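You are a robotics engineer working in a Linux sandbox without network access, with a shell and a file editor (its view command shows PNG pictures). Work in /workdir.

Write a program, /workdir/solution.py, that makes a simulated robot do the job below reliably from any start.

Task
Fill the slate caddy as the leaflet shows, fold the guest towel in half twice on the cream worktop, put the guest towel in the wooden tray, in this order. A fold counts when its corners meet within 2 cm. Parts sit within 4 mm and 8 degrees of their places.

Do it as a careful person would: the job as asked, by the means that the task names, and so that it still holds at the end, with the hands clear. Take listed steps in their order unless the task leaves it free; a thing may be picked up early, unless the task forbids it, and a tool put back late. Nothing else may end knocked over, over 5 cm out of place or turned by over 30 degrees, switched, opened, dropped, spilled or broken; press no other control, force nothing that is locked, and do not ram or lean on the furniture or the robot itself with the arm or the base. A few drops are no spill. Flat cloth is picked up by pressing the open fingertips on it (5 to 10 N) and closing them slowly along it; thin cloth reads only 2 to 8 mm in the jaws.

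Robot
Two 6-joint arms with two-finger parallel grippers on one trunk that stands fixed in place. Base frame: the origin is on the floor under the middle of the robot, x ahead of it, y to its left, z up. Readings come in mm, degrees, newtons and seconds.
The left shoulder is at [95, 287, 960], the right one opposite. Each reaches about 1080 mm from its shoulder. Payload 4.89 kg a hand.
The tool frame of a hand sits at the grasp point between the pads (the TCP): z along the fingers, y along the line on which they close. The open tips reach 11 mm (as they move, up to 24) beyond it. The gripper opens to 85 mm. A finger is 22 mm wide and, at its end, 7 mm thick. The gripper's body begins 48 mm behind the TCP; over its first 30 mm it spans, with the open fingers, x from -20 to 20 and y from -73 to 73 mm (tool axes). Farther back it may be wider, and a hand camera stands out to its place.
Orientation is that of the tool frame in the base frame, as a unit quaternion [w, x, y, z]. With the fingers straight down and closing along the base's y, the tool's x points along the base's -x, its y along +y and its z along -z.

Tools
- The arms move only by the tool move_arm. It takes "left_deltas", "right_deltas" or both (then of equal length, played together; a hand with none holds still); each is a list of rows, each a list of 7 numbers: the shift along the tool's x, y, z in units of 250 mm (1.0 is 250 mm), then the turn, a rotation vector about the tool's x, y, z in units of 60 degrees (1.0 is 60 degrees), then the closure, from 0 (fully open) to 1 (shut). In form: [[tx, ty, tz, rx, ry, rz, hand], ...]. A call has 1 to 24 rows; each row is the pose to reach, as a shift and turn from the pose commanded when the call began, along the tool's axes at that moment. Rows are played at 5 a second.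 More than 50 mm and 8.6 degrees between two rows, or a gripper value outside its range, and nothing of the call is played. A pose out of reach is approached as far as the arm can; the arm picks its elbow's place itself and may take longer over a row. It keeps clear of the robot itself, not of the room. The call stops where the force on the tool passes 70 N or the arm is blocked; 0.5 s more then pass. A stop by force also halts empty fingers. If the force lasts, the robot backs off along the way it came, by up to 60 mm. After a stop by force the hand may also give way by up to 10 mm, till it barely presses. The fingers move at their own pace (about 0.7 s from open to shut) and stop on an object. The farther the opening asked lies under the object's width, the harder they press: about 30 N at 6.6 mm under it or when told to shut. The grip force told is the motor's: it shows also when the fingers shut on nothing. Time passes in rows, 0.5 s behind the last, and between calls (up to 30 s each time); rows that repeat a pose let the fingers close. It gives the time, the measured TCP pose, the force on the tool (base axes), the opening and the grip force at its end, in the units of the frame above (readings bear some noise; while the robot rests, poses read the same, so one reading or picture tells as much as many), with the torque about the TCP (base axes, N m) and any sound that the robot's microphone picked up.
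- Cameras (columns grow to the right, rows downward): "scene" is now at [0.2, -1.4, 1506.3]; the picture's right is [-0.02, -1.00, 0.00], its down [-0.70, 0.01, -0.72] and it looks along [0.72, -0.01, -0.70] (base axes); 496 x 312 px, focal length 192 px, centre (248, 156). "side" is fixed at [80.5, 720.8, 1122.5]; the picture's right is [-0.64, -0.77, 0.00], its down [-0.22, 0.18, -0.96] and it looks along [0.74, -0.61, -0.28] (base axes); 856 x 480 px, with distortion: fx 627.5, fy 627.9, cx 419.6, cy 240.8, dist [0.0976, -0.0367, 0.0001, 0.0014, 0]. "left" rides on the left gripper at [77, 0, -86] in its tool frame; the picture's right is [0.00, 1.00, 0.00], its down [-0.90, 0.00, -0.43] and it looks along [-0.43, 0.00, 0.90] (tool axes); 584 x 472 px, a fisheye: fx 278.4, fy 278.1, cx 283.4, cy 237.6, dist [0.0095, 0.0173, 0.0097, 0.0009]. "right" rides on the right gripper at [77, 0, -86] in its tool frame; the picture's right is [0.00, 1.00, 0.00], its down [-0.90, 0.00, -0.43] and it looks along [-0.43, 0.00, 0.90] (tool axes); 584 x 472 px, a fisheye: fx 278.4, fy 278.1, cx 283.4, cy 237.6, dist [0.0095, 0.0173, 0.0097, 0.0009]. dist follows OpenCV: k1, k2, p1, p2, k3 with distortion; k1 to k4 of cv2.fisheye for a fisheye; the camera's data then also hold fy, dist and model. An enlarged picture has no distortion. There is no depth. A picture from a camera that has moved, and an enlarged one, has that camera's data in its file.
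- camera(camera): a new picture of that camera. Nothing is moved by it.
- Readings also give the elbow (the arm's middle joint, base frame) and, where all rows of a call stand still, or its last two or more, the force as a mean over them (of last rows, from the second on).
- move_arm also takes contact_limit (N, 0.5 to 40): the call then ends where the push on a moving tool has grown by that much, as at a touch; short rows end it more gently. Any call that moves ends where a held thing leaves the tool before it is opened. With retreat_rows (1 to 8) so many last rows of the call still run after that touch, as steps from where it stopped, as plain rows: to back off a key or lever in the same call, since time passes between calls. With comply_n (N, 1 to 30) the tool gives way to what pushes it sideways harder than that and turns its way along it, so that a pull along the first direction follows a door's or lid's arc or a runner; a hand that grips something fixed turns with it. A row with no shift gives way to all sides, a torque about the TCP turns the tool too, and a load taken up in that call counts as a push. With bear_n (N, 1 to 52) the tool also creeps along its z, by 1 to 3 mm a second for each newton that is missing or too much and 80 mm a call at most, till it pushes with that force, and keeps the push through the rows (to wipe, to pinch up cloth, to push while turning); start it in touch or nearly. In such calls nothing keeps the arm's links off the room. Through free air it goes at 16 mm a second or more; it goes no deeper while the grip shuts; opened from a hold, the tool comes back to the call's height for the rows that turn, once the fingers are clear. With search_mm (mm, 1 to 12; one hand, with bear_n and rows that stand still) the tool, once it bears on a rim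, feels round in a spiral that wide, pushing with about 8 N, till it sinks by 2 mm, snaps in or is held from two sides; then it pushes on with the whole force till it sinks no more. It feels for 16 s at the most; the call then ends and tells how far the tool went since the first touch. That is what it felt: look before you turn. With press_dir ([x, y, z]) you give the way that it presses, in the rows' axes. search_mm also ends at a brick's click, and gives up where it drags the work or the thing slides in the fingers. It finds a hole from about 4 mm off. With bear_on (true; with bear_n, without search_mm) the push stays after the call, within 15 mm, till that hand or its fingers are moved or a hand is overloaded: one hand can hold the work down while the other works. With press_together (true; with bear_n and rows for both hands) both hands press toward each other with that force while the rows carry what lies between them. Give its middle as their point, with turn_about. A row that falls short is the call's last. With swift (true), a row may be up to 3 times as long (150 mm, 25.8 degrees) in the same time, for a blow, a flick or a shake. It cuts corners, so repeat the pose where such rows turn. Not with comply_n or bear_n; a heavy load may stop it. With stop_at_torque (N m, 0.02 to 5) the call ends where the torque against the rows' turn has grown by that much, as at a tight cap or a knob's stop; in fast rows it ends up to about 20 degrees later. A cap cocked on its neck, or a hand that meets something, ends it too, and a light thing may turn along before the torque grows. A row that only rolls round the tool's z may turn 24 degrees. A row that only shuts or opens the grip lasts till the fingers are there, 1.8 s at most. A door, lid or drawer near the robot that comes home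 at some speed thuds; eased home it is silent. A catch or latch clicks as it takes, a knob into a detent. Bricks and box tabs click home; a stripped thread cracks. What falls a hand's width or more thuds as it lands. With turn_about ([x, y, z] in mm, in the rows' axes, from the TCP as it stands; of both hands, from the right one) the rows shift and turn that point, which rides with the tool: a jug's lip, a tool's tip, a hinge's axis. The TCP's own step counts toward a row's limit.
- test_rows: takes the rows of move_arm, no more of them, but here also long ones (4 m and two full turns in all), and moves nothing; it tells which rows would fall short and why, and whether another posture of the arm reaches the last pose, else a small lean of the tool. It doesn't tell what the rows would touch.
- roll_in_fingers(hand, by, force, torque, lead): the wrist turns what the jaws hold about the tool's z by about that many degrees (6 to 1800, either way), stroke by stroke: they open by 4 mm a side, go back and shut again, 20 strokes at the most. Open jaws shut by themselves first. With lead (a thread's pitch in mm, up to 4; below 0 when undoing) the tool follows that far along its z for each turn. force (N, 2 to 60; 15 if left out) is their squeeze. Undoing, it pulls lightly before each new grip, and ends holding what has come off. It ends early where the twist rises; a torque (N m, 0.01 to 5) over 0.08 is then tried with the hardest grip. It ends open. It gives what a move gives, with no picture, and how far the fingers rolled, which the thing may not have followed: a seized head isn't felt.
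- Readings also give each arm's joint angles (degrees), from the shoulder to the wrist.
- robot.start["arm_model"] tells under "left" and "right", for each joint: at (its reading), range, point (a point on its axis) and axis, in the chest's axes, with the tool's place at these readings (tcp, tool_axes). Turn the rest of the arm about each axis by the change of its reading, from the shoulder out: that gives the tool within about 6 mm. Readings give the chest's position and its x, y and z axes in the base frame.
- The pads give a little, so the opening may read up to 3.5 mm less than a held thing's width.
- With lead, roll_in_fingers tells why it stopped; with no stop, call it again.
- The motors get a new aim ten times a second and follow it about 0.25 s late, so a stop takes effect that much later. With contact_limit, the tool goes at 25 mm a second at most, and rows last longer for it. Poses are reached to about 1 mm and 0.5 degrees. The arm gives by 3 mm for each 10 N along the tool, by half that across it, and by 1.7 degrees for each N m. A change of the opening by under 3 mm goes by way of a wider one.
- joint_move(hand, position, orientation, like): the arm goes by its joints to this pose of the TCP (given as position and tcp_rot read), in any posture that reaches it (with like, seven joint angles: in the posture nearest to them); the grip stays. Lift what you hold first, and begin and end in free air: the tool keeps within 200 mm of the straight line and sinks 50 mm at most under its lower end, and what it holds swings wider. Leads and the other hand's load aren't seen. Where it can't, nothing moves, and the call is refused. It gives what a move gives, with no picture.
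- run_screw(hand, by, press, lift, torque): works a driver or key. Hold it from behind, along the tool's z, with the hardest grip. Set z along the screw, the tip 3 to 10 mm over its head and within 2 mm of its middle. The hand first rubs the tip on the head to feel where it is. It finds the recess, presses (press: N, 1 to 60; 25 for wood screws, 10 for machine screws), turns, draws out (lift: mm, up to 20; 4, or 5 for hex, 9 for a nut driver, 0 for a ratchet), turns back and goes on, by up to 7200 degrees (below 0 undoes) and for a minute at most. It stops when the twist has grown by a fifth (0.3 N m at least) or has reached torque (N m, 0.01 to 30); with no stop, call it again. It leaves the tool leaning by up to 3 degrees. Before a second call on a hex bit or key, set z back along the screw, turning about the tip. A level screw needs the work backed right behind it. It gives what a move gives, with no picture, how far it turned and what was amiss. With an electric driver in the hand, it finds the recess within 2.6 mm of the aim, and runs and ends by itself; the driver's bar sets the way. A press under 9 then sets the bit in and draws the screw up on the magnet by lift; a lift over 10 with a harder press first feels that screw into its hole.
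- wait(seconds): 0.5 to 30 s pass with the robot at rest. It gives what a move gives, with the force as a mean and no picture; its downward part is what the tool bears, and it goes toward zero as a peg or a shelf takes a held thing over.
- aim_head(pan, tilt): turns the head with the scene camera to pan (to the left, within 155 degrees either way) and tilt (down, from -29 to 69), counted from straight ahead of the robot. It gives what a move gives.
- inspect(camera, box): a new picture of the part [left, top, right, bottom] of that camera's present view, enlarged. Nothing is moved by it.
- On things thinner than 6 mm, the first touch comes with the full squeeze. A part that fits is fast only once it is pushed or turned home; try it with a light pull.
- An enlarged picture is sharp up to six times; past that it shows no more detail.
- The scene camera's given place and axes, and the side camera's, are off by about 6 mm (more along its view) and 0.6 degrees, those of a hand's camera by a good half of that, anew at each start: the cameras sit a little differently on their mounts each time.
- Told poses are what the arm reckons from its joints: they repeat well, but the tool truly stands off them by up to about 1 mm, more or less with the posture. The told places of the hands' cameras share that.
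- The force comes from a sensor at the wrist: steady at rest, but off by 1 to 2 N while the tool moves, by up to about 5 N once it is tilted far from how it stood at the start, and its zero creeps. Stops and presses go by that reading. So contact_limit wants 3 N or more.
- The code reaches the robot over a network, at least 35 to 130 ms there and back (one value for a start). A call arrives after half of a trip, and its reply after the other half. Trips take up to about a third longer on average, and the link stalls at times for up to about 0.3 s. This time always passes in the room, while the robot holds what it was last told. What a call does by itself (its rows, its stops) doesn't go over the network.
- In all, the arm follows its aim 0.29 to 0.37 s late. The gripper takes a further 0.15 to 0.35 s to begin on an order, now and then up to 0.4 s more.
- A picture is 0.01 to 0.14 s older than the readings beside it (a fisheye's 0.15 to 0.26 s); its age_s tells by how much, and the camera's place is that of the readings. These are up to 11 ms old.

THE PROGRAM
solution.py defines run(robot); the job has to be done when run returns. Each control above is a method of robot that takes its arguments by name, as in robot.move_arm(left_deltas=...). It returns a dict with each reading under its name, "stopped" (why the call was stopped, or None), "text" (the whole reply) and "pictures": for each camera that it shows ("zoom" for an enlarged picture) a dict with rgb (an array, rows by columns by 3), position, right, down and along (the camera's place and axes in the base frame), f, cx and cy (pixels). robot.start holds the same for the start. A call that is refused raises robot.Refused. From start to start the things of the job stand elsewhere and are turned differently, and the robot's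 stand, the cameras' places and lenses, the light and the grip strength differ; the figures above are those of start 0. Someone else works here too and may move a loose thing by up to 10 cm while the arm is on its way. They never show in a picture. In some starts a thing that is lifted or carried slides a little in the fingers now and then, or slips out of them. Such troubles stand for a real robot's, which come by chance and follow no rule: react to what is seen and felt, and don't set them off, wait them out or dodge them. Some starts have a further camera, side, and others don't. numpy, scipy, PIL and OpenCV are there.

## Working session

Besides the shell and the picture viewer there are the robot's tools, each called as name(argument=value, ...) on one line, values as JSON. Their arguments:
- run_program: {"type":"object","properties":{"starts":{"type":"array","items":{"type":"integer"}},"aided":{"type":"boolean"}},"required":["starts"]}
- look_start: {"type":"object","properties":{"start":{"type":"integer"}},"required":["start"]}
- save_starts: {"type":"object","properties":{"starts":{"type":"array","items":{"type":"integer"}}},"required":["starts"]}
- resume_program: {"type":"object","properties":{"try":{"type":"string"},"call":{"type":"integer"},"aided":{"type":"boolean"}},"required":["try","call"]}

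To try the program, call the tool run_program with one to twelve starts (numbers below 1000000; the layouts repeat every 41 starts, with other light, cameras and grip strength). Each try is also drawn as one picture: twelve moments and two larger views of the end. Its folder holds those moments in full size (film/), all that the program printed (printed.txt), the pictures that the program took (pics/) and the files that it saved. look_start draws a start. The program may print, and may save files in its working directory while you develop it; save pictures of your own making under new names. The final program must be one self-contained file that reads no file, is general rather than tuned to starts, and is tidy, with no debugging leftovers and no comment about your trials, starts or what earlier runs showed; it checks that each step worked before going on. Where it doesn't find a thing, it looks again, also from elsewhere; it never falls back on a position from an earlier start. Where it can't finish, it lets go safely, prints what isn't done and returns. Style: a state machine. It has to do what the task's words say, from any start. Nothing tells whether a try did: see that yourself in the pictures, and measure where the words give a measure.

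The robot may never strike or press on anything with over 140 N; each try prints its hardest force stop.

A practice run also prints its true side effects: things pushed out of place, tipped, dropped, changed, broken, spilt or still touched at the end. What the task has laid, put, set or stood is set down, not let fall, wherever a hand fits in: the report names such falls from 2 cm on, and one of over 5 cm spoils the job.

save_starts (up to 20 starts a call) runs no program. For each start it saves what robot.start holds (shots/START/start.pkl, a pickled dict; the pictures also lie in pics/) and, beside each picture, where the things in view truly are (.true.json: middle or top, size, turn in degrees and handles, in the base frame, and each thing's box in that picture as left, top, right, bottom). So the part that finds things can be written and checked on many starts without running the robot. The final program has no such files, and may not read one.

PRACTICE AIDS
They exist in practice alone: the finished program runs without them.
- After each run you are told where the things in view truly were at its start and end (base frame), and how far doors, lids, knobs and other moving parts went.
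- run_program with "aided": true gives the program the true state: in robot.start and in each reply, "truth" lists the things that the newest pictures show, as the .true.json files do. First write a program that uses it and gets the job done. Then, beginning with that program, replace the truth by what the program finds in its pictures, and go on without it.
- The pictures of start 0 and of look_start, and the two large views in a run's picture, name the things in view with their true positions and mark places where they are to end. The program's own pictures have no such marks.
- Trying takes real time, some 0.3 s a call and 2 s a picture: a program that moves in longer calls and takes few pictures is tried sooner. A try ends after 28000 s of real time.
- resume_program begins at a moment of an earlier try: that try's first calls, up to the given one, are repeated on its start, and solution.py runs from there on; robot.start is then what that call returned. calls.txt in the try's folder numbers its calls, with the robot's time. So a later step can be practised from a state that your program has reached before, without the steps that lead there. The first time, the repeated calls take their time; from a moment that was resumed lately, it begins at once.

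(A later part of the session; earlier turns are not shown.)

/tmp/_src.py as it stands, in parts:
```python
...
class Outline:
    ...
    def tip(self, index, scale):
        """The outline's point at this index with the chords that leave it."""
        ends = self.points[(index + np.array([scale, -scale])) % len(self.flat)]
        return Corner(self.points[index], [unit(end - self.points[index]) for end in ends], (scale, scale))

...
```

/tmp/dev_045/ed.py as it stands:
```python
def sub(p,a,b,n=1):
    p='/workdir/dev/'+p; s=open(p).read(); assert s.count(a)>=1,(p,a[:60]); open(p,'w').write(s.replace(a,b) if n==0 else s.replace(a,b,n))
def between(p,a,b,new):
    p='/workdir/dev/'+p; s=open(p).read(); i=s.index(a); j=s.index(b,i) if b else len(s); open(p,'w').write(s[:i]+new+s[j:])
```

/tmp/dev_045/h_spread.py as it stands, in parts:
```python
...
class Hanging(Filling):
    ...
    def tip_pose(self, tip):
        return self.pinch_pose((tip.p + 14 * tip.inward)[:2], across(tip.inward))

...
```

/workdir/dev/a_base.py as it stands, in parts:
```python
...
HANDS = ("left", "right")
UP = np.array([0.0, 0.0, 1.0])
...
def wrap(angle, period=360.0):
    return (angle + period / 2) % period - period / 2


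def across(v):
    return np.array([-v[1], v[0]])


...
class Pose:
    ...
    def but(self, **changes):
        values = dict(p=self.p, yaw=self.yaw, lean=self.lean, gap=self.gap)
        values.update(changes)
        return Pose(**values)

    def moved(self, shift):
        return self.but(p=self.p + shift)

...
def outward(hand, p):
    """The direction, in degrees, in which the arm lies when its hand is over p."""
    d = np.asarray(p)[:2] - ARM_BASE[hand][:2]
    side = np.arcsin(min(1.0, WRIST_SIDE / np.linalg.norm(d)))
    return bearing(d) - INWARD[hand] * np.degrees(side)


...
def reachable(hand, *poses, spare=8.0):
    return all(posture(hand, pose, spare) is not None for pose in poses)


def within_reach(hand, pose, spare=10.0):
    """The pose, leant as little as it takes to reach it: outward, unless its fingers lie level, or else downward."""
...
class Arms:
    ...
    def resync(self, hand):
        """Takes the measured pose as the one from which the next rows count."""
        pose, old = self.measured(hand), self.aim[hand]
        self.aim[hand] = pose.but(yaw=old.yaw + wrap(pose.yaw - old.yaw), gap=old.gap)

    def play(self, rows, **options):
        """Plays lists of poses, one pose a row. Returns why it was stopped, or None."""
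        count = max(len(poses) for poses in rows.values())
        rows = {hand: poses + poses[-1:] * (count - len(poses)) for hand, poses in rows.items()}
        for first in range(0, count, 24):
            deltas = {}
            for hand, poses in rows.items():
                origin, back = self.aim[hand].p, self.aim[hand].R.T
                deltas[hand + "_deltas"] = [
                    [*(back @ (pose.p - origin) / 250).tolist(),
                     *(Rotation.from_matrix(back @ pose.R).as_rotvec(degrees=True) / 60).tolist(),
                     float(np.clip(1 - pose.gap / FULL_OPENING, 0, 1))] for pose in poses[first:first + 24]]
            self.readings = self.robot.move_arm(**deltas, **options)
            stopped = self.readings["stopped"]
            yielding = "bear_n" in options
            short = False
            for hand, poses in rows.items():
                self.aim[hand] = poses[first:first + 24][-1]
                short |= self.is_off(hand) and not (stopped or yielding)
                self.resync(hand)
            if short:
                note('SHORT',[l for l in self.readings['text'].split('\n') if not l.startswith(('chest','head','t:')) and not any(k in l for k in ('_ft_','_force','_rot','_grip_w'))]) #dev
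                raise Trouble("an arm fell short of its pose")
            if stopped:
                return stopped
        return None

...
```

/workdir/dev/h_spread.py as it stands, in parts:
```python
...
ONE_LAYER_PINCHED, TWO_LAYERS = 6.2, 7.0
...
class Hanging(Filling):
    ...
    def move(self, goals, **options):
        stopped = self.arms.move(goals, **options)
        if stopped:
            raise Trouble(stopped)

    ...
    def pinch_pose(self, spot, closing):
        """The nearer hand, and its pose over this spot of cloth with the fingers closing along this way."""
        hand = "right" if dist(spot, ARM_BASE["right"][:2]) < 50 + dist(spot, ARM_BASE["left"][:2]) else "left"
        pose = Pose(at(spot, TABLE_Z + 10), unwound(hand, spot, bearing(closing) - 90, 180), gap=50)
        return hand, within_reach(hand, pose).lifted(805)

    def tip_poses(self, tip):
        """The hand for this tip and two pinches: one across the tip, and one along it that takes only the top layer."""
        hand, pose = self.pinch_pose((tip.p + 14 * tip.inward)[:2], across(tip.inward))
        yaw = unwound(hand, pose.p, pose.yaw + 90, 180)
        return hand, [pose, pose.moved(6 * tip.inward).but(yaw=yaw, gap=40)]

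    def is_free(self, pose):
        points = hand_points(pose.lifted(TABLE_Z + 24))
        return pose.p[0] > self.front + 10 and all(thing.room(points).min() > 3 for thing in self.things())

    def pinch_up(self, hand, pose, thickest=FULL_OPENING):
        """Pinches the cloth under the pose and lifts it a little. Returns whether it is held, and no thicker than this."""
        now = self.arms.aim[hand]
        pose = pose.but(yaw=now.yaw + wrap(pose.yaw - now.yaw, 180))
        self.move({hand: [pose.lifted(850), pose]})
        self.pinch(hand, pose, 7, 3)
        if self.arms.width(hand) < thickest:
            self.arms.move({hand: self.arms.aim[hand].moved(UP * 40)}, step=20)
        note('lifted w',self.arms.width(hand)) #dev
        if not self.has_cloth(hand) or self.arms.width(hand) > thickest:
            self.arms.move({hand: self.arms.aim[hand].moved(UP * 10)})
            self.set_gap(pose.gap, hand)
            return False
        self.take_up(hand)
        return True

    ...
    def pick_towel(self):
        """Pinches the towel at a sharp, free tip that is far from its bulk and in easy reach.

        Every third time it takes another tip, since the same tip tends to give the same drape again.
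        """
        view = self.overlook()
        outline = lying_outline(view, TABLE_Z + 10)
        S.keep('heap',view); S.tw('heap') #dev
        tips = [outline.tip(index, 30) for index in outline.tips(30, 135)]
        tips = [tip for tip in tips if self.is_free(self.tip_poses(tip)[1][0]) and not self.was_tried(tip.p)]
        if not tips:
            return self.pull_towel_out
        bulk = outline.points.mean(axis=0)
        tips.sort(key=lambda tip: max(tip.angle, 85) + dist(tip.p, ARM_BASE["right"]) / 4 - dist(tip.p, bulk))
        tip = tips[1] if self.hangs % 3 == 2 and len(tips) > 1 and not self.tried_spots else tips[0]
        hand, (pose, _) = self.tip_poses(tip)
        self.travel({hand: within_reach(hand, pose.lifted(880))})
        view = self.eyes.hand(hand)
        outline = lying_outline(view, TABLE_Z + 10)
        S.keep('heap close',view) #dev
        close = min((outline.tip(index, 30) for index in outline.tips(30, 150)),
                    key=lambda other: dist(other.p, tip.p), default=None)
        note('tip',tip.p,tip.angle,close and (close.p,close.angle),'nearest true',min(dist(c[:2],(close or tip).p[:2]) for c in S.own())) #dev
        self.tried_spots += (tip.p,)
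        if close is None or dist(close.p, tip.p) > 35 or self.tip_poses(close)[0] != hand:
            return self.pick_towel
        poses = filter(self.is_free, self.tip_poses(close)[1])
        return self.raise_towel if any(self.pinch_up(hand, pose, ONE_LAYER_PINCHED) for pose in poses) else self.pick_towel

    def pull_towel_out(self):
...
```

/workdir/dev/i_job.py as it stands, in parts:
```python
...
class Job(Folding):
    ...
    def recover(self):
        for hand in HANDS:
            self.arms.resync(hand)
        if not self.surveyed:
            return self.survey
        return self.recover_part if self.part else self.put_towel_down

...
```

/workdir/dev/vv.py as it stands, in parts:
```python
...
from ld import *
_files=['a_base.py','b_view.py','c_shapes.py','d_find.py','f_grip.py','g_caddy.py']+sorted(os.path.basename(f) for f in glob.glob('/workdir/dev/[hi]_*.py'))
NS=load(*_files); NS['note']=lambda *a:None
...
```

```bash
cd /workdir/dev; python3 - <<'E'
from ed import *
between('h_spread.py','    def tip_poses(self, tip):','    def is_free(self, pose):','''    def tip_pose(self, tip):
        return self.pinch_pose((tip.p + 14 * tip.inward)[:2], across(tip.inward))

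''')
sub('h_spread.py','''        pose = pose.but(yaw=now.yaw + wrap(pose.yaw - now.yaw, 180))
''','''        nearest = pose.but(yaw=now.yaw + wrap(pose.yaw - now.yaw, 180))
        pose = nearest if abs(nearest.yaw - outward(hand, pose.p)) < 125 else pose
''')
sub('h_spread.py','self.is_free(self.tip_poses(tip)[1][0])','self.is_free(self.tip_pose(tip)[1])')
sub('h_spread.py','hand, (pose, _) = self.tip_poses(tip)','hand, pose = self.tip_pose(tip)')
sub('h_spread.py','''self.tip_poses(close)[0] != hand:
            return self.pick_towel
        poses = filter(self.is_free, self.tip_poses(close)[1])
        return self.raise_towel if any(self.pinch_up(hand, pose, ONE_LAYER_PINCHED) for pose in poses) else self.pick_towel
''','''self.tip_pose(close)[0] != hand:
            return self.pick_towel
        pose = self.tip_pose(close)[1]
        return self.raise_towel if self.is_free(pose) and self.pinch_up(hand, pose, ONE_LAYER_PINCHED) else self.pick_towel
''')
sub('i_job.py','''        for hand in HANDS:
            self.arms.resync(hand)
''','''        for hand in HANDS:
            self.arms.resync(hand)
            self.arms.ease(hand)
''')
sub('a_base.py','''    def play(self, rows, **options):''','''    def ease(self, hand):
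        """Takes an arm back from the end of its reach or of its wrist's roll."""
        now = self.aim[hand]
        if not reachable(hand, now, spare=0.0):
            middle = outward(hand, now.p)
            self.move({hand: within_reach(hand, now.moved(UP * 40).but(yaw=np.clip(now.yaw, middle - 150, middle + 150)))})

    def play(self, rows, **options):''')
E
cat ed.py; grep -n "tip_pose" h_spread.py; cat r_all.py r_towel.py; cat x_log.py
```

```text
def sub(p,a,b,n=1):
    p='/workdir/dev/'+p; s=open(p).read(); assert s.count(a)>=1,(p,a[:60]); open(p,'w').write(s.replace(a,b) if n==0 else s.replace(a,b,n))
def between(p,a,b,new):
    p='/workdir/dev/'+p; s=open(p).read(); i=s.index(a); j=s.index(b,i) if b else len(s); open(p,'w').write(s[:i]+new+s[j:])
69:    def tip_pose(self, tip):
109:        tips = [tip for tip in tips if self.is_free(self.tip_pose(tip)[1]) and not self.was_tried(tip.p)]
115:        hand, pose = self.tip_pose(tip)
124:        if close is None or dist(close.p, tip.p) > 35 or self.tip_pose(close)[0] != hand:
126:        pose = self.tip_pose(close)[1]

STOP=(); T_MAX=1100
def run(robot):
    global S
    S=Spy(robot); J=Job(S); S.job=J
    J.run(); note('end',time.time()-S.t0)

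STOP=('check_caddy',); T_MAX=620
def run(robot):
    global S
    S=Spy(robot); J=Job(S); S.job=J
    J.choose_part=J.pick_towel; J.read_leaflet=J.note_parts=lambda v:None; Job.part=None
    J.run(); note('end',time.time()-S.t0)

import time, pickle, builtins, traceback
_LOG=open('log.txt','a')
def _f(v):
    if isinstance(v,(float,np.floating)): return f'{v:.2f}' if abs(v)<10 else f'{v:.1f}'
    if isinstance(v,(np.ndarray,list,tuple)): return '['+' '.join(_f(x) for x in v)+']'
    return str(v)
def note(*a): builtins.print(f"[{S.n} {S.r['t']:.0f}s]",*map(_f,a),file=_LOG,flush=True)
TN={'caddy':'slate caddy','tray':'wooden tray','soap':'guest soap'}
class Spy:
    def __init__(s,robot):
        s._r=robot; s.start=robot.start; s.Refused=robot.Refused; s.truth={}; s._note(robot.start); s.n=0; s.t0=time.time(); s.k=0; s.last=None
    def _note(s,r):
        for t in r.get('truth') or []: s.truth[t['name']]=t
        if 'left_position' in r: s.r=r
        return r
    def __getattr__(s,k):
        f=getattr(s._r,k)
        def g(**a):
            r=s._note(f(**a)); s.n+=1
            if r.get('stopped') and 'changed by as much' not in r['stopped']: note('  STOP',r['stopped'][:200])
            if 'ound' in r.get('text','') and 'sound' in r: note('  SOUND',r.get('sound'))
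            return r
        return g
    def err(s,t):
        T=t.name!='tray' and s.truth.get(TN.get(t.name,t.name)) or s.truth.get('mini '+t.name)
        if t.p is None: return 'none'
        if not T: return '@'+_f(t.middle)+('' if t.standing else ' lying')
        return 'e'+_f(t.middle-T['centre']+[0,0,-0.5*(t.size[2]%2 and isinstance(t,Bottle))])+('' if isinstance(t,Bottle) else f" y{wrap(bearing(t.R[:,1])-T['yaw'],180):.1f}")+(f" TILT{T['tilt']}" if T['tilt'] else '')+('' if t.standing else ' lying')
    def keep(s,tag,v,yes=True):
        if not yes: return
        s.k+=1
        d={k:x for k,x in vars(v).items() if k in('rgb','told_origin','told_axes','focal','middle','fisheye','size','area')}
        pickle.dump(dict(tag=tag,view=d,error=v.camera.error,white=v.camera.white,screens=[(x.p,x.radii) for x in v.screens],truth=dict(s.truth),n=s.n,
            aim={h:vars(s.job.arms.measured(h)) for h in HANDS},things={t.name:(t.p,t.R) for t in s.job.things()}),open(f'v{s.k:03d}.pkl','wb'))
    def first(s,J,state): return state if s.start.get('t',1)<0.01 else restore(J)
    def enter(s,J,name):
        note('STATE',name); snapshot(J,name)
        return name in STOP or s.r['t']>T_MAX
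    def own(s): return np.array(s.truth['guest towel']['own_corners']) if 'guest towel' in s.truth else np.zeros((4,3))
    def st(s,tag=''):
        r=s.r; note(tag,*[f"{h[0]} {np.round(r[h+'_position']).astype(int).tolist()} F{r[h+'_force']} w{r[h+'_grip_width']}" for h in HANDS])
    def tw(s,tag=''):
        if 'guest towel' not in s.truth: return
        t=s.truth['guest towel']; note('    towel',tag,np.array(t['own_corners']).astype(int).tolist(),'open',t['lies_open'],'top',t['top_z'])
    def snap(s):
        if s.truth: s.camera(camera='scene')
    def near(s,p,R=np.eye(3)):
        C=s.own(); k=np.argmin(np.linalg.norm(C-p,axis=1)); return f"c{k}"+_f(np.round((C[k]-p)@R).astype(int))
    def nb(s,J,view,corners,way):
        H=J.arms.aim[J.holder]; C=s.own(); k=np.argmin(np.linalg.norm(C-H.p,axis=1)); B=C[3-k]; d=B-H.p
        e=[np.linalg.norm(np.cross(unit(c.p-view.origin),B-view.origin)) for c in corners]
        note(f'  look yaw {H.yaw:.0f}/{way:.0f} holds c{k}@{dist(C[k],H.p):.0f} B r{np.hypot(*d[:2]):.0f} az{bearing(d):.0f} dz{d[2]:.0f}',*[f"{'B' if x<15 else 'x'}(e{x:.0f} d{H.p[2]-c.p[2]:.0f} a{c.angle:.0f} s{np.degrees(np.arcsin(c.edges[:,2].min())):.0f})" for x,c in zip(e,corners)])
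def _plain(v):
    if isinstance(v,Thing): return ('T',v.name)
    if isinstance(v,(Pose,Grip,Flap,Sheet,Corner)): return ('O',type(v).__name__,{k:_plain(x) for k,x in vars(v).items()})
    if isinstance(v,dict): return ('D',{k:_plain(x) for k,x in v.items()})
    if isinstance(v,list): return ('L',[_plain(x) for x in v])
    if isinstance(v,tuple): return ('U',[_plain(x) for x in v])
    if callable(v): return ('M',v.__name__)
    return ('V',v)
def _unplain(J,v,T):
    k=v[0]
    if k=='T': return T[v[1]]
    if k=='O':
        c=globals()[v[1]]; o=c.__new__(c); vars(o).update({a:_unplain(J,x,T) for a,x in v[2].items()}); return o
    if k=='D': return {a:_unplain(J,x,T) for a,x in v[1].items()}
    if k=='L': return [_unplain(J,x,T) for x in v[1]]
    if k=='U': return tuple(_unplain(J,x,T) for x in v[1])
    if k=='M': return getattr(J,v[1])
    return v[1]
def snapshot(J,name):
    d=dict(state=name,n=S.n,t=S.r['t'],pos=[S.r[h+'_position'] for h in HANDS],truth=S.truth,
        attrs={k:_plain(v) for k,v in vars(J).items() if k not in('robot','arms','eyes') and not callable(v)},aim=_plain(J.arms.aim),
        things={t.name:(t.p,t.R) for t in (J.caddy,J.tray,J.leaflet,J.worktop,*J.parts)},upset=[t.name for t in J.parts if t.upset],
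        cams={k:(c.error,c.white) for k,c in J.eyes.cameras.items()},area=J.eyes.area)
    pickle.dump(d,open(f'snap_{S.n:04d}.pkl','wb'))
def restore(J):
    import glob
    J.arms.wait(0.5); r=S.r; pos=np.array([r[h+'_position'] for h in HANDS]); best=None
    for f in glob.glob('/workdir/runs/*/snap_*.pkl'):
        d=pickle.load(open(f,'rb')); e=np.abs(pos-d['pos']).sum()+abs(r['t']-0.7-d['t'])
        if best is None or e<best[0]: best=(e,f,d)
    e,f,d=best; S.n=d['n']+1; S.truth=d['truth']; note('RESUME',f,e,d['state'])
    T={t.name:t for t in (J.caddy,J.tray,J.leaflet,J.worktop,*J.parts)}
    for n,(p,R) in d['things'].items(): T[n].p,T[n].R=p,R
    for n in d.get('upset',[]): T[n].upset=True
    for k,v in d['attrs'].items(): setattr(J,k,_unplain(J,v,T))
    for k,(e,w) in d['cams'].items(): J.eyes.cameras[k].error,J.eyes.cameras[k].white=e,w
    J.eyes.area=d['area']; J.arms.aim=_unplain(J,d['aim'],T)
    if J.seated: J.settle_seated()
    J.eyes.wide=J.eyes.view('scene',S.camera(camera='scene')['pictures']['scene'])
    return getattr(J,d['state'])
```

```bash
cd /workdir; sed -i 's/T_MAX=1100/T_MAX=1300/' dev/r_all.py; cat dev/mk.sh; dev/mk.sh r_all.py 2>&1 | tail -3; python3 -c "import ast;ast.parse(open('solution.py').read())"; wc -l solution.py
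```

```text
#!/bin/bash
# mk.sh runner [extra...]: development build
cd /workdir/dev; cat a_base.py b_view.py c_shapes.py d_find.py f_grip.py g_caddy.py $(ls h_*.py i_*.py 2>/dev/null) x_log.py "$@" > ../solution.py; python3 -m py_compile ../solution.py && wc -l ../solution.py
2749 ../solution.py
2749 solution.py
```

run_program(starts=[58,59,60,62,63,64,65,67,68,69,70,71], aided=true)

```text
start 58: the program ran to its end; ended at 217 s after 147 calls; force stops 0; side effects: hk dental is still touched; picture: runs/057_start58/film.png
truly, at the start (base frame, mm): slate caddy middle [776.0, 280.0, 753.0], turned -81.0 degrees; mini shampoo middle [743.0, 447.0, 780.0], turned 53.0 degrees; mini conditioner middle [756.0, 384.0, 780.0], turned 79.0 degrees; mini lotion middle [859.0, 509.0, 780.0], turned -7.0 degrees; mini shower gel middle [602.0, 499.0, 780.0], turned 117.0 degrees; guest soap middle [652.0, 644.0, 770.0], turned -176.0 degrees; dental kit middle [696.0, 396.0, 782.0], turned 173.0 degrees; guest towel middle [755.0, 42.0, 761.0], its own corners [[822.0, 105.0, 743.0], [702.0, 38.0, 743.0], [653.0, -35.0, 749.0], [854.0, 44.0, 743.0]], 26% lying open; cream worktop top [955.0, 100.0, 740.0], turned -90.0 degrees; towel tray top [770.0, -235.0, 746.0], turned -90.0 degrees; wooden tray middle [770.0, -235.0, 751.0], turned -90.0 degrees
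truly, at the end (base frame, mm): slate caddy middle [780.0, 279.0, 753.0], turned -81.0 degrees; mini shampoo middle [743.0, 447.0, 780.0], turned 53.0 degrees; mini conditioner middle [756.0, 384.0, 780.0], turned 79.0 degrees; mini lotion middle [859.0, 509.0, 780.0], turned -7.0 degrees; mini shower gel middle [602.0, 499.0, 780.0], turned 117.0 degrees; guest soap middle [652.0, 644.0, 770.0], turned -176.0 degrees; dental kit middle [850.0, 660.0, 783.0], turned -64.0 degrees; guest towel middle [755.0, 42.0, 761.0], its own corners [[822.0, 105.0, 743.0], [702.0, 38.0, 743.0], [653.0, -35.0, 749.0], [854.0, 44.0, 743.0]], 26% lying open; cream worktop top [955.0, 100.0, 740.0], turned -90.0 degrees; towel tray top [770.0, -235.0, 746.0], turned -90.0 degrees
release_part: max() iterable argument is empty
release_part: max() iterable argument is empty
release_part: max() iterable argument is empty
release_part: max() iterable argument is empty
release_part: max() iterable argument is empty
release_part: max() iterable argument is empty
release_part: max() iterable argument is empty
release_part: max() iterable argument is empty
release_part: max() iterable argument is empty
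release_part: max() iterable argument is empty
release_part: max() iterable argument is empty
release_part: max() iterable argument is empty
release_part: max() iterable argument is empty
The hands could not be cleared: max() iterable argument is empty
Not done: the dental kit is not in the caddy; the soap is not in the caddy; the shower gel is not in the caddy; the lotion is not in the caddy; the conditioner is not in the caddy; the shampoo is not in the caddy; the towel is not folded twice; the towel is not in the tray.

start 59: the program ran to its end; ended at 230 s after 152 calls; force stops 0; side effects: hk dental is still touched; picture: runs/057_start59/film.png
truly, at the start (base frame, mm): slate caddy middle [791.0, 137.0, 753.0], turned 79.0 degrees; mini shampoo middle [795.0, 412.0, 780.0], turned -44.0 degrees; mini conditioner middle [961.0, 276.0, 780.0], turned 162.0 degrees; mini lotion middle [668.0, 376.0, 780.0], turned -26.0 degrees; mini shower gel middle [879.0, 234.0, 780.0], turned 123.0 degrees; guest soap middle [872.0, 316.0, 770.0], turned -121.0 degrees; dental kit middle [667.0, 279.0, 782.0], turned -18.0 degrees; guest towel middle [728.0, -157.0, 762.0], its own corners [[787.0, -91.0, 743.0], [674.0, -167.0, 743.0], [632.0, -246.0, 750.0], [816.0, -139.0, 743.0]], 26% lying open; cream worktop top [955.0, -100.0, 740.0], turned -90.0 degrees; towel tray top [770.0, -435.0, 746.0], turned -90.0 degrees
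truly, at the end (base frame, mm): slate caddy middle [799.0, 134.0, 753.0], turned 79.0 degrees; mini shampoo middle [795.0, 412.0, 780.0], turned -44.0 degrees; mini conditioner middle [961.0, 276.0, 780.0], turned 162.0 degrees; mini lotion middle [668.0, 376.0, 780.0], turned -26.0 degrees; mini shower gel middle [879.0, 234.0, 780.0], turned 123.0 degrees; guest soap middle [872.0, 316.0, 770.0], turned -121.0 degrees; dental kit middle [848.0, 525.0, 783.0], turned -73.0 degrees; guest towel middle [728.0, -157.0, 762.0], its own corners [[787.0, -91.0, 743.0], [674.0, -167.0, 743.0], [632.0, -246.0, 750.0], [816.0, -139.0, 743.0]], 26% lying open; cream worktop top [955.0, -100.0, 740.0], turned -90.0 degrees; towel tray top [770.0, -435.0, 746.0], turned -90.0 degrees
release_part: max() iterable argument is empty
release_part: max() iterable argument is empty
release_part: max() iterable argument is empty
release_part: max() iterable argument is empty
release_part: max() iterable argument is empty
release_part: max() iterable argument is empty
release_part: max() iterable argument is empty
release_part: max() iterable argument is empty
release_part: max() iterable argument is empty
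release_part: max() iterable argument is empty
release_part: max() iterable argument is empty
release_part: max() iterable argument is empty
release_part: max() iterable argument is empty
The hands could not be cleared: max() iterable argument is empty
Not done: the dental kit is not in the caddy; the soap is not in the caddy; the shower gel is not in the caddy; the lotion is not in the caddy; the conditioner is not in the caddy; the shampoo is not in the caddy; the towel is not folded twice; the towel is not in the tray.

start 60: the program ran to its end; ended at 215 s after 147 calls; force stops 0; side effects: hk dental is still touched; picture: runs/057_start60/film.png
truly, at the start (base frame, mm): slate caddy middle [782.0, 165.0, 753.0], turned -63.0 degrees; mini shampoo middle [778.0, 299.0, 780.0], turned 68.0 degrees; mini conditioner middle [719.0, 425.0, 780.0], turned -32.0 degrees; mini lotion middle [630.0, 358.0, 780.0], turned 93.0 degrees; mini shower gel middle [647.0, 301.0, 780.0], turned 64.0 degrees; guest soap middle [870.0, 310.0, 770.0], turned -108.0 degrees; dental kit middle [769.0, 390.0, 782.0], turned 120.0 degrees; guest towel middle [794.0, -66.0, 761.0], its own corners [[830.0, 19.0, 743.0], [746.0, -90.0, 743.0], [725.0, -178.0, 750.0], [876.0, -23.0, 744.0]], 26% lying open; cream worktop top [955.0, -50.0, 740.0], turned -90.0 degrees; towel tray top [770.0, -385.0, 746.0], turned -90.0 degrees; wooden tray middle [770.0, -385.0, 751.0], turned -90.0 degrees
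truly, at the end (base frame, mm): slate caddy middle [780.0, 163.0, 753.0], turned -63.0 degrees; mini shampoo middle [778.0, 299.0, 780.0], turned 68.0 degrees; mini conditioner middle [719.0, 425.0, 780.0], turned -32.0 degrees; mini lotion middle [630.0, 358.0, 780.0], turned 93.0 degrees; mini shower gel middle [647.0, 301.0, 780.0], turned 64.0 degrees; guest soap middle [870.0, 310.0, 770.0], turned -108.0 degrees; dental kit middle [834.0, 419.0, 783.0], turned 100.0 degrees; guest towel middle [794.0, -66.0, 761.0], its own corners [[830.0, 19.0, 743.0], [746.0, -90.0, 743.0], [725.0, -178.0, 750.0], [876.0, -23.0, 744.0]], 26% lying open; cream worktop top [955.0, -50.0, 740.0], turned -90.0 degrees; towel tray top [770.0, -385.0, 746.0], turned -90.0 degrees; leaflet middle [1095.0, 103.0, 873.0], turned -77.0 degrees
release_part: max() iterable argument is empty
release_part: max() iterable argument is empty
release_part: max() iterable argument is empty
release_part: max() iterable argument is empty
release_part: max() iterable argument is empty
release_part: max() iterable argument is empty
release_part: max() iterable argument is empty
release_part: max() iterable argument is empty
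release_part: max() iterable argument is empty
release_part: max() iterable argument is empty
release_part: max() iterable argument is empty
release_part: max() iterable argument is empty
release_part: max() iterable argument is empty
The hands could not be cleared: max() iterable argument is empty
Not done: the dental kit is not in the caddy; the soap is not in the caddy; the shower gel is not in the caddy; the lotion is not in the caddy; the conditioner is not in the caddy; the shampoo is not in the caddy; the towel is not folded twice; the towel is not in the tray.

start 62: the program ran to its end; ended at 219 s after 147 calls; force stops 0; side effects: hk dental is still touched; picture: runs/057_start62/film.png
truly, at the start (base frame, mm): slate caddy middle [810.0, 249.0, 753.0], turned -73.0 degrees; mini shampoo middle [952.0, 486.0, 780.0], turned 113.0 degrees; mini conditioner middle [766.0, 536.0, 780.0], turned -155.0 degrees; mini lotion middle [981.0, 398.0, 780.0], turned -153.0 degrees; mini shower gel middle [793.0, 463.0, 780.0], turned -86.0 degrees; guest soap middle [829.0, 400.0, 770.0], turned -165.0 degrees; dental kit middle [752.0, 350.0, 782.0], turned -142.0 degrees; guest towel middle [817.0, -30.0, 762.0], its own corners [[836.0, 56.0, 743.0], [774.0, -65.0, 743.0], [773.0, -155.0, 758.0], [878.0, 22.0, 745.0]], 26% lying open; cream worktop top [1005.0, 0.0, 740.0], turned -90.0 degrees; towel tray top [820.0, -335.0, 746.0], turned -90.0 degrees
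truly, at the end (base frame, mm): slate caddy middle [813.0, 252.0, 753.0], turned -72.0 degrees; mini shampoo middle [952.0, 486.0, 780.0], turned 113.0 degrees; mini conditioner middle [766.0, 536.0, 780.0], turned -155.0 degrees; mini lotion middle [981.0, 398.0, 780.0], turned -153.0 degrees; mini shower gel middle [793.0, 463.0, 780.0], turned -86.0 degrees; guest soap middle [829.0, 400.0, 770.0], turned -165.0 degrees; dental kit middle [840.0, 631.0, 783.0], turned -65.0 degrees; guest towel middle [817.0, -30.0, 762.0], its own corners [[836.0, 56.0, 743.0], [774.0, -65.0, 743.0], [773.0, -155.0, 758.0], [878.0, 22.0, 745.0]], 26% lying open; cream worktop top [1005.0, 0.0, 740.0], turned -90.0 degrees; towel tray top [820.0, -335.0, 746.0], turned -90.0 degrees
release_part: max() iterable argument is empty
release_part: max() iterable argument is empty
release_part: max() iterable argument is empty
release_part: max() iterable argument is empty
release_part: max() iterable argument is empty
release_part: max() iterable argument is empty
release_part: max() iterable argument is empty
release_part: max() iterable argument is empty
release_part: max() iterable argument is empty
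release_part: max() iterable argument is empty
release_part: max() iterable argument is empty
release_part: max() iterable argument is empty
release_part: max() iterable argument is empty
The hands could not be cleared: max() iterable argument is empty
Not done: the dental kit is not in the caddy; the soap is not in the caddy; the shower gel is not in the caddy; the lotion is not in the caddy; the conditioner is not in the caddy; the shampoo is not in the caddy; the towel is not folded twice; the towel is not in the tray.

start 63: the program ran to its end; ended at 257 s after 172 calls; force stops 0; side effects: hk dental is still touched; picture: runs/057_start63/film.png
truly, at the start (base frame, mm): slate caddy middle [849.0, 155.0, 753.0], turned 57.0 degrees; mini shampoo middle [787.0, 319.0, 780.0], turned 6.0 degrees; mini conditioner middle [783.0, 399.0, 780.0], turned -155.0 degrees; mini lotion middle [641.0, 297.0, 780.0], turned -75.0 degrees; mini shower gel middle [838.0, 455.0, 780.0], turned -163.0 degrees; guest soap middle [899.0, 460.0, 770.0], turned 171.0 degrees; dental kit middle [952.0, 342.0, 782.0], turned -152.0 degrees; guest towel middle [758.0, -118.0, 761.0], its own corners [[801.0, -34.0, 743.0], [706.0, -136.0, 743.0], [679.0, -221.0, 749.0], [843.0, -84.0, 744.0]], 26% lying open; cream worktop top [955.0, -100.0, 740.0], turned -90.0 degrees; towel tray top [770.0, -435.0, 746.0], turned -90.0 degrees; wooden tray middle [770.0, -435.0, 751.0], turned -90.0 degrees
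truly, at the end (base frame, mm): slate caddy middle [861.0, 150.0, 753.0], turned 56.0 degrees; mini shampoo middle [787.0, 319.0, 780.0], turned 6.0 degrees; mini conditioner middle [783.0, 399.0, 780.0], turned -155.0 degrees; mini lotion middle [641.0, 297.0, 780.0], turned -75.0 degrees; mini shower gel middle [838.0, 455.0, 780.0], turned -163.0 degrees; guest soap middle [899.0, 460.0, 770.0], turned 171.0 degrees; dental kit middle [673.0, 435.0, 783.0], turned -77.0 degrees; guest towel middle [758.0, -118.0, 761.0], its own corners [[801.0, -34.0, 743.0], [706.0, -136.0, 743.0], [679.0, -221.0, 749.0], [843.0, -84.0, 744.0]], 26% lying open; cream worktop top [955.0, -100.0, 740.0], turned -90.0 degrees; towel tray top [770.0, -435.0, 746.0], turned -90.0 degrees
release_part: max() iterable argument is empty
release_part: max() iterable argument is empty
release_part: max() iterable argument is empty
release_part: max() iterable argument is empty
release_part: max() iterable argument is empty
release_part: max() iterable argument is empty
set_part_down: max() iterable argument is empty
release_part: max() iterable argument is empty
release_part: max() iterable argument is empty
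release_part: max() iterable argument is empty
release_part: max() iterable argument is empty
release_part: max() iterable argument is empty
release_part: max() iterable argument is empty
The hands could not be cleared: max() iterable argument is empty
Not done: the dental kit is not in the caddy; the soap is not in the caddy; the shower gel is not in the caddy; the lotion is not in the caddy; the conditioner is not in the caddy; the shampoo is not in the caddy; the towel is not folded twice; the towel is not in the tray.

start 64: the program ran to its end; ended at 229 s after 152 calls; force stops 0; side effects: hk dental is still touched; picture: runs/057_start64/film.png
truly, at the start (base frame, mm): slate caddy middle [770.0, 345.0, 753.0], turned 91.0 degrees; mini shampoo middle [957.0, 486.0, 780.0], turned -174.0 degrees; mini conditioner middle [938.0, 590.0, 780.0], turned -63.0 degrees; mini lotion middle [883.0, 534.0, 780.0], turned -157.0 degrees; mini shower gel middle [786.0, 521.0, 780.0], turned 117.0 degrees; guest soap middle [662.0, 473.0, 770.0], turned 41.0 degrees; dental kit middle [710.0, 585.0, 782.0], turned 98.0 degrees; guest towel middle [825.0, 24.0, 761.0], its own corners [[857.0, 104.0, 743.0], [779.0, -6.0, 743.0], [766.0, -93.0, 748.0], [902.0, 72.0, 743.0]], 26% lying open; cream worktop top [955.0, 100.0, 740.0], turned -90.0 degrees; towel tray top [770.0, -235.0, 746.0], turned -90.0 degrees
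truly, at the end (base frame, mm): slate caddy middle [773.0, 344.0, 753.0], turned 91.0 degrees; mini shampoo middle [957.0, 486.0, 780.0], turned -174.0 degrees; mini conditioner middle [938.0, 590.0, 780.0], turned -63.0 degrees; mini lotion middle [883.0, 534.0, 780.0], turned -157.0 degrees; mini shower gel middle [786.0, 521.0, 780.0], turned 117.0 degrees; guest soap middle [662.0, 473.0, 770.0], turned 41.0 degrees; dental kit middle [745.0, 690.0, 783.0], turned 122.0 degrees; guest towel middle [825.0, 24.0, 761.0], its own corners [[857.0, 104.0, 743.0], [779.0, -6.0, 743.0], [766.0, -93.0, 748.0], [902.0, 72.0, 743.0]], 26% lying open; cream worktop top [955.0, 100.0, 740.0], turned -90.0 degrees; towel tray top [770.0, -235.0, 746.0], turned -90.0 degrees
release_part: max() iterable argument is empty
release_part: max() iterable argument is empty
release_part: max() iterable argument is empty
release_part: max() iterable argument is empty
release_part: max() iterable argument is empty
release_part: max() iterable argument is empty
release_part: max() iterable argument is empty
release_part: max() iterable argument is empty
release_part: max() iterable argument is empty
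release_part: max() iterable argument is empty
release_part: max() iterable argument is empty
release_part: max() iterable argument is empty
release_part: max() iterable argument is empty
The hands could not be cleared: max() iterable argument is empty
Not done: the dental kit is not in the caddy; the soap is not in the caddy; the shower gel is not in the caddy; the lotion is not in the caddy; the conditioner is not in the caddy; the shampoo is not in the caddy; the towel is not folded twice; the towel is not in the tray.

start 65: the program ran to its end; ended at 261 s after 177 calls; force stops 0; side effects: hk dental is still touched; picture: runs/057_start65/film.png
truly, at the start (base frame, mm): slate caddy middle [828.0, 96.0, 753.0], turned 80.0 degrees; mini shampoo middle [740.0, 373.0, 780.0], turned -148.0 degrees; mini conditioner middle [709.0, 219.0, 780.0], turned -169.0 degrees; mini lotion middle [810.0, 232.0, 780.0], turned -49.0 degrees; mini shower gel middle [789.0, 477.0, 780.0], turned 165.0 degrees; guest soap middle [896.0, 209.0, 770.0], turned 161.0 degrees; dental kit middle [940.0, 322.0, 782.0], turned -166.0 degrees; guest towel middle [794.0, -116.0, 761.0], its own corners [[830.0, -31.0, 743.0], [746.0, -140.0, 743.0], [725.0, -228.0, 750.0], [876.0, -73.0, 744.0]], 26% lying open; cream worktop top [955.0, -100.0, 740.0], turned -90.0 degrees; towel tray top [770.0, -435.0, 746.0], turned -90.0 degrees; wooden tray middle [770.0, -435.0, 751.0], turned -90.0 degrees
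truly, at the end (base frame, mm): slate caddy middle [831.0, 98.0, 753.0], turned 79.0 degrees; mini shampoo middle [740.0, 373.0, 780.0], turned -148.0 degrees; mini conditioner middle [709.0, 219.0, 780.0], turned -169.0 degrees; mini lotion middle [810.0, 232.0, 780.0], turned -49.0 degrees; mini shower gel middle [789.0, 477.0, 780.0], turned 165.0 degrees; guest soap middle [896.0, 209.0, 770.0], turned 161.0 degrees; dental kit middle [687.0, 525.0, 783.0], turned -70.0 degrees; guest towel middle [794.0, -116.0, 761.0], its own corners [[830.0, -31.0, 743.0], [746.0, -140.0, 743.0], [725.0, -228.0, 750.0], [876.0, -73.0, 744.0]], 26% lying open; cream worktop top [955.0, -100.0, 740.0], turned -90.0 degrees; towel tray top [770.0, -435.0, 746.0], turned -90.0 degrees
release_part: max() iterable argument is empty
release_part: max() iterable argument is empty
release_part: max() iterable argument is empty
release_part: max() iterable argument is empty
release_part: max() iterable argument is empty
release_part: max() iterable argument is empty
release_part: max() iterable argument is empty
release_part: max() iterable argument is empty
release_part: max() iterable argument is empty
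release_part: max() iterable argument is empty
release_part: max() iterable argument is empty
release_part: max() iterable argument is empty
release_part: max() iterable argument is empty
The hands could not be cleared: max() iterable argument is empty
Not done: the dental kit is not in the caddy; the soap is not in the caddy; the shower gel is not in the caddy; the lotion is not in the caddy; the conditioner is not in the caddy; the shampoo is not in the caddy; the towel is not folded twice; the towel is not in the tray.

start 67: the program ran to its end; ended at 224 s after 147 calls; force stops 0; side effects: hk dental is still touched; picture: runs/057_start67/film.png
truly, at the start (base frame, mm): slate caddy middle [807.0, 91.0, 753.0], turned -86.0 degrees; mini shampoo middle [696.0, 313.0, 780.0], turned -140.0 degrees; mini conditioner middle [860.0, 449.0, 780.0], turned 100.0 degrees; mini lotion middle [717.0, 389.0, 780.0], turned 104.0 degrees; mini shower gel middle [942.0, 186.0, 780.0], turned 89.0 degrees; guest soap middle [969.0, 418.0, 770.0], turned 127.0 degrees; dental kit middle [825.0, 306.0, 782.0], turned 93.0 degrees; guest towel middle [765.0, -146.0, 762.0], its own corners [[811.0, -74.0, 743.0], [712.0, -162.0, 743.0], [679.0, -245.0, 747.0], [850.0, -118.0, 744.0]], 26% lying open; cream worktop top [955.0, -100.0, 740.0], turned -90.0 degrees; towel tray top [770.0, -435.0, 746.0], turned -90.0 degrees; wooden tray middle [770.0, -435.0, 751.0], turned -90.0 degrees
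truly, at the end (base frame, mm): slate caddy middle [805.0, 91.0, 753.0], turned -86.0 degrees; mini shampoo middle [696.0, 313.0, 780.0], turned -140.0 degrees; mini conditioner middle [860.0, 449.0, 780.0], turned 100.0 degrees; mini lotion middle [717.0, 389.0, 780.0], turned 104.0 degrees; mini shower gel middle [942.0, 186.0, 780.0], turned 89.0 degrees; guest soap middle [969.0, 418.0, 770.0], turned 127.0 degrees; dental kit middle [819.0, 314.0, 783.0], turned 92.0 degrees; guest towel middle [765.0, -146.0, 762.0], its own corners [[811.0, -74.0, 743.0], [712.0, -162.0, 743.0], [679.0, -245.0, 747.0], [850.0, -118.0, 744.0]], 26% lying open; cream worktop top [955.0, -100.0, 740.0], turned -90.0 degrees; towel tray top [770.0, -435.0, 746.0], turned -90.0 degrees
release_part: max() iterable argument is empty
release_part: max() iterable argument is empty
release_part: max() iterable argument is empty
release_part: max() iterable argument is empty
release_part: max() iterable argument is empty
release_part: max() iterable argument is empty
release_part: max() iterable argument is empty
release_part: max() iterable argument is empty
release_part: max() iterable argument is empty
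release_part: max() iterable argument is empty
set_part_down: max() iterable argument is empty
release_part: max() iterable argument is empty
release_part: max() iterable argument is empty
The hands could not be cleared: max() iterable argument is empty
Not done: the dental kit is not in the caddy; the soap is not in the caddy; the shower gel is not in the caddy; the lotion is not in the caddy; the conditioner is not in the caddy; the shampoo is not in the caddy; the towel is not folded twice; the towel is not in the tray.

start 68: the program ran to its end; ended at 214 s after 137 calls; force stops 0; side effects: hk dental is still touched; picture: runs/057_start68/film.png
truly, at the start (base frame, mm): slate caddy middle [800.0, 205.0, 753.0], turned -90.0 degrees; mini shampoo middle [746.0, 324.0, 780.0], turned -166.0 degrees; mini conditioner middle [667.0, 375.0, 780.0], turned -2.0 degrees; mini lotion middle [820.0, 63.0, 780.0], turned 173.0 degrees; mini shower gel middle [656.0, 326.0, 780.0], turned 58.0 degrees; guest soap middle [864.0, 289.0, 770.0], turned -125.0 degrees; dental kit middle [898.0, 353.0, 782.0], turned 147.0 degrees; guest towel middle [839.0, -161.0, 762.0], its own corners [[864.0, -79.0, 743.0], [795.0, -195.0, 743.0], [790.0, -284.0, 749.0], [896.0, -115.0, 745.0]], 25% lying open; cream worktop top [955.0, -100.0, 740.0], turned -90.0 degrees; towel tray top [770.0, -435.0, 746.0], turned -90.0 degrees; wooden tray middle [770.0, -435.0, 751.0], turned -90.0 degrees
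truly, at the end (base frame, mm): slate caddy middle [800.0, 205.0, 753.0], turned -90.0 degrees; mini shampoo middle [746.0, 324.0, 780.0], turned -166.0 degrees; mini conditioner middle [667.0, 375.0, 780.0], turned -2.0 degrees; mini lotion middle [820.0, 63.0, 780.0], turned 173.0 degrees; mini shower gel middle [656.0, 326.0, 780.0], turned 58.0 degrees; guest soap middle [864.0, 289.0, 770.0], turned -125.0 degrees; dental kit middle [746.0, 524.0, 783.0], turned 109.0 degrees; guest towel middle [839.0, -161.0, 762.0], its own corners [[864.0, -79.0, 743.0], [795.0, -195.0, 743.0], [790.0, -284.0, 749.0], [896.0, -115.0, 745.0]], 25% lying open; cream worktop top [955.0, -100.0, 740.0], turned -90.0 degrees; towel tray top [770.0, -435.0, 746.0], turned -90.0 degrees
release_part: max() iterable argument is empty
release_part: max() iterable argument is empty
release_part: max() iterable argument is empty
release_part: max() iterable argument is empty
release_part: max() iterable argument is empty
release_part: max() iterable argument is empty
release_part: max() iterable argument is empty
release_part: max() iterable argument is empty
release_part: max() iterable argument is empty
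release_part: max() iterable argument is empty
release_part: max() iterable argument is empty
release_part: max() iterable argument is empty
release_part: max() iterable argument is empty
The hands could not be cleared: max() iterable argument is empty
Not done: the dental kit is not in the caddy; the soap is not in the caddy; the shower gel is not in the caddy; the lotion is not in the caddy; the conditioner is not in the caddy; the shampoo is not in the caddy; the towel is not folded twice; the towel is not in the tray.

start 69: the program ran to its end; ended at 227 s after 157 calls; force stops 0; side effects: hk dental is still touched; picture: runs/057_start69/film.png
truly, at the start (base frame, mm): slate caddy middle [799.0, 212.0, 753.0], turned -112.0 degrees; mini shampoo middle [758.0, 428.0, 780.0], turned -93.0 degrees; mini conditioner middle [681.0, 429.0, 780.0], turned 13.0 degrees; mini lotion middle [950.0, 510.0, 780.0], turned -163.0 degrees; mini shower gel middle [651.0, 376.0, 780.0], turned -128.0 degrees; guest soap middle [702.0, 324.0, 770.0], turned -13.0 degrees; dental kit middle [909.0, 383.0, 782.0], turned 115.0 degrees; guest towel middle [794.0, -16.0, 761.0], its own corners [[830.0, 69.0, 743.0], [746.0, -40.0, 743.0], [725.0, -128.0, 750.0], [876.0, 27.0, 744.0]], 26% lying open; cream worktop top [955.0, 0.0, 740.0], turned -90.0 degrees; towel tray top [770.0, -335.0, 746.0], turned -90.0 degrees
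truly, at the end (base frame, mm): slate caddy middle [790.0, 217.0, 753.0], turned -111.0 degrees; mini shampoo middle [758.0, 428.0, 780.0], turned -93.0 degrees; mini conditioner middle [681.0, 429.0, 780.0], turned 13.0 degrees; mini lotion middle [950.0, 510.0, 780.0], turned -163.0 degrees; mini shower gel middle [651.0, 376.0, 780.0], turned -128.0 degrees; guest soap middle [702.0, 324.0, 770.0], turned -13.0 degrees; dental kit middle [744.0, 555.0, 783.0], turned 112.0 degrees; guest towel middle [794.0, -16.0, 761.0], its own corners [[830.0, 69.0, 743.0], [746.0, -40.0, 743.0], [725.0, -128.0, 750.0], [876.0, 27.0, 744.0]], 26% lying open; cream worktop top [955.0, 0.0, 740.0], turned -90.0 degrees; towel tray top [770.0, -335.0, 746.0], turned -90.0 degrees
release_part: max() iterable argument is empty
release_part: max() iterable argument is empty
release_part: max() iterable argument is empty
release_part: max() iterable argument is empty
release_part: max() iterable argument is empty
release_part: max() iterable argument is empty
release_part: max() iterable argument is empty
release_part: max() iterable argument is empty
set_part_down: max() iterable argument is empty
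release_part: max() iterable argument is empty
release_part: max() iterable argument is empty
release_part: max() iterable argument is empty
release_part: max() iterable argument is empty
The hands could not be cleared: max() iterable argument is empty
Not done: the dental kit is not in the caddy; the soap is not in the caddy; the shower gel is not in the caddy; the lotion is not in the caddy; the conditioner is not in the caddy; the shampoo is not in the caddy; the towel is not folded twice; the towel is not in the tray.

start 70: the program ran to its end; ended at 200 s after 137 calls; force stops 0; side effects: hk dental is still touched; picture: runs/057_start70/film.png
truly, at the start (base frame, mm): slate caddy middle [813.0, 102.0, 753.0], turned 89.0 degrees; mini shampoo middle [736.0, 273.0, 780.0], turned -59.0 degrees; mini conditioner middle [812.0, 180.0, 780.0], turned 40.0 degrees; mini lotion middle [735.0, 380.0, 780.0], turned 100.0 degrees; mini shower gel middle [668.0, 431.0, 780.0], turned 96.0 degrees; guest soap middle [904.0, 338.0, 770.0], turned 27.0 degrees; dental kit middle [887.0, 226.0, 782.0], turned 152.0 degrees; guest towel middle [794.0, -116.0, 761.0], its own corners [[830.0, -31.0, 743.0], [746.0, -140.0, 743.0], [725.0, -228.0, 750.0], [876.0, -73.0, 744.0]], 26% lying open; cream worktop top [955.0, -100.0, 740.0], turned -90.0 degrees; towel tray top [770.0, -435.0, 746.0], turned -90.0 degrees; wooden tray middle [770.0, -435.0, 751.0], turned -90.0 degrees
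truly, at the end (base frame, mm): slate caddy middle [814.0, 102.0, 753.0], turned 89.0 degrees; mini shampoo middle [736.0, 273.0, 780.0], turned -59.0 degrees; mini conditioner middle [812.0, 180.0, 780.0], turned 40.0 degrees; mini lotion middle [735.0, 380.0, 780.0], turned 100.0 degrees; mini shower gel middle [668.0, 431.0, 780.0], turned 96.0 degrees; guest soap middle [904.0, 338.0, 770.0], turned 27.0 degrees; dental kit middle [837.0, 495.0, 783.0], turned 105.0 degrees; guest towel middle [794.0, -116.0, 761.0], its own corners [[830.0, -31.0, 743.0], [746.0, -140.0, 743.0], [725.0, -228.0, 750.0], [876.0, -73.0, 744.0]], 26% lying open; cream worktop top [955.0, -100.0, 740.0], turned -90.0 degrees; towel tray top [770.0, -435.0, 746.0], turned -90.0 degrees
release_part: max() iterable argument is empty
release_part: max() iterable argument is empty
release_part: max() iterable argument is empty
release_part: max() iterable argument is empty
release_part: max() iterable argument is empty
release_part: max() iterable argument is empty
release_part: max() iterable argument is empty
release_part: max() iterable argument is empty
release_part: max() iterable argument is empty
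release_part: max() iterable argument is empty
release_part: max() iterable argument is empty
release_part: max() iterable argument is empty
release_part: max() iterable argument is empty
The hands could not be cleared: max() iterable argument is empty
Not done: the dental kit is not in the caddy; the soap is not in the caddy; the shower gel is not in the caddy; the lotion is not in the caddy; the conditioner is not in the caddy; the shampoo is not in the caddy; the towel is not folded twice; the towel is not in the tray.

start 71: the program ran to its end; ended at 218 s after 142 calls; force stops 0; side effects: hk dental is still touched; picture: runs/057_start71/film.png
truly, at the start (base frame, mm): slate caddy middle [816.0, 180.0, 753.0], turned 70.0 degrees; mini shampoo middle [966.0, 303.0, 780.0], turned 111.0 degrees; mini conditioner middle [704.0, 318.0, 780.0], turned -164.0 degrees; mini lotion middle [781.0, 323.0, 780.0], turned -74.0 degrees; mini shower gel middle [831.0, 401.0, 780.0], turned -109.0 degrees; guest soap middle [806.0, 467.0, 770.0], turned -117.0 degrees; dental kit middle [633.0, 349.0, 782.0], turned 15.0 degrees; guest towel middle [758.0, -168.0, 762.0], its own corners [[793.0, -88.0, 743.0], [707.0, -191.0, 743.0], [683.0, -272.0, 748.0], [833.0, -129.0, 744.0]], 26% lying open; cream worktop top [955.0, -100.0, 740.0], turned -90.0 degrees; towel tray top [770.0, -435.0, 746.0], turned -90.0 degrees
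truly, at the end (base frame, mm): slate caddy middle [818.0, 179.0, 753.0], turned 70.0 degrees; mini shampoo middle [966.0, 303.0, 780.0], turned 111.0 degrees; mini conditioner middle [704.0, 318.0, 780.0], turned -164.0 degrees; mini lotion middle [781.0, 323.0, 780.0], turned -74.0 degrees; mini shower gel middle [831.0, 401.0, 780.0], turned -109.0 degrees; guest soap middle [806.0, 467.0, 770.0], turned -117.0 degrees; dental kit middle [686.0, 435.0, 783.0], turned 103.0 degrees; guest towel middle [758.0, -168.0, 762.0], its own corners [[793.0, -88.0, 743.0], [707.0, -191.0, 743.0], [683.0, -272.0, 748.0], [833.0, -129.0, 744.0]], 26% lying open; cream worktop top [955.0, -100.0, 740.0], turned -90.0 degrees; towel tray top [770.0, -435.0, 746.0], turned -90.0 degrees
release_part: max() iterable argument is empty
release_part: max() iterable argument is empty
release_part: max() iterable argument is empty
release_part: max() iterable argument is empty
release_part: max() iterable argument is empty
release_part: max() iterable argument is empty
release_part: max() iterable argument is empty
release_part: max() iterable argument is empty
release_part: max() iterable argument is empty
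release_part: max() iterable argument is empty
release_part: max() iterable argument is empty
release_part: max() iterable argument is empty
release_part: max() iterable argument is empty
The hands could not be cleared: max() iterable argument is empty
Not done: the dental kit is not in the caddy; the soap is not in the caddy; the shower gel is not in the caddy; the lotion is not in the caddy; the conditioner is not in the caddy; the shampoo is not in the caddy; the towel is not folded twice; the towel is not in the tray.
```

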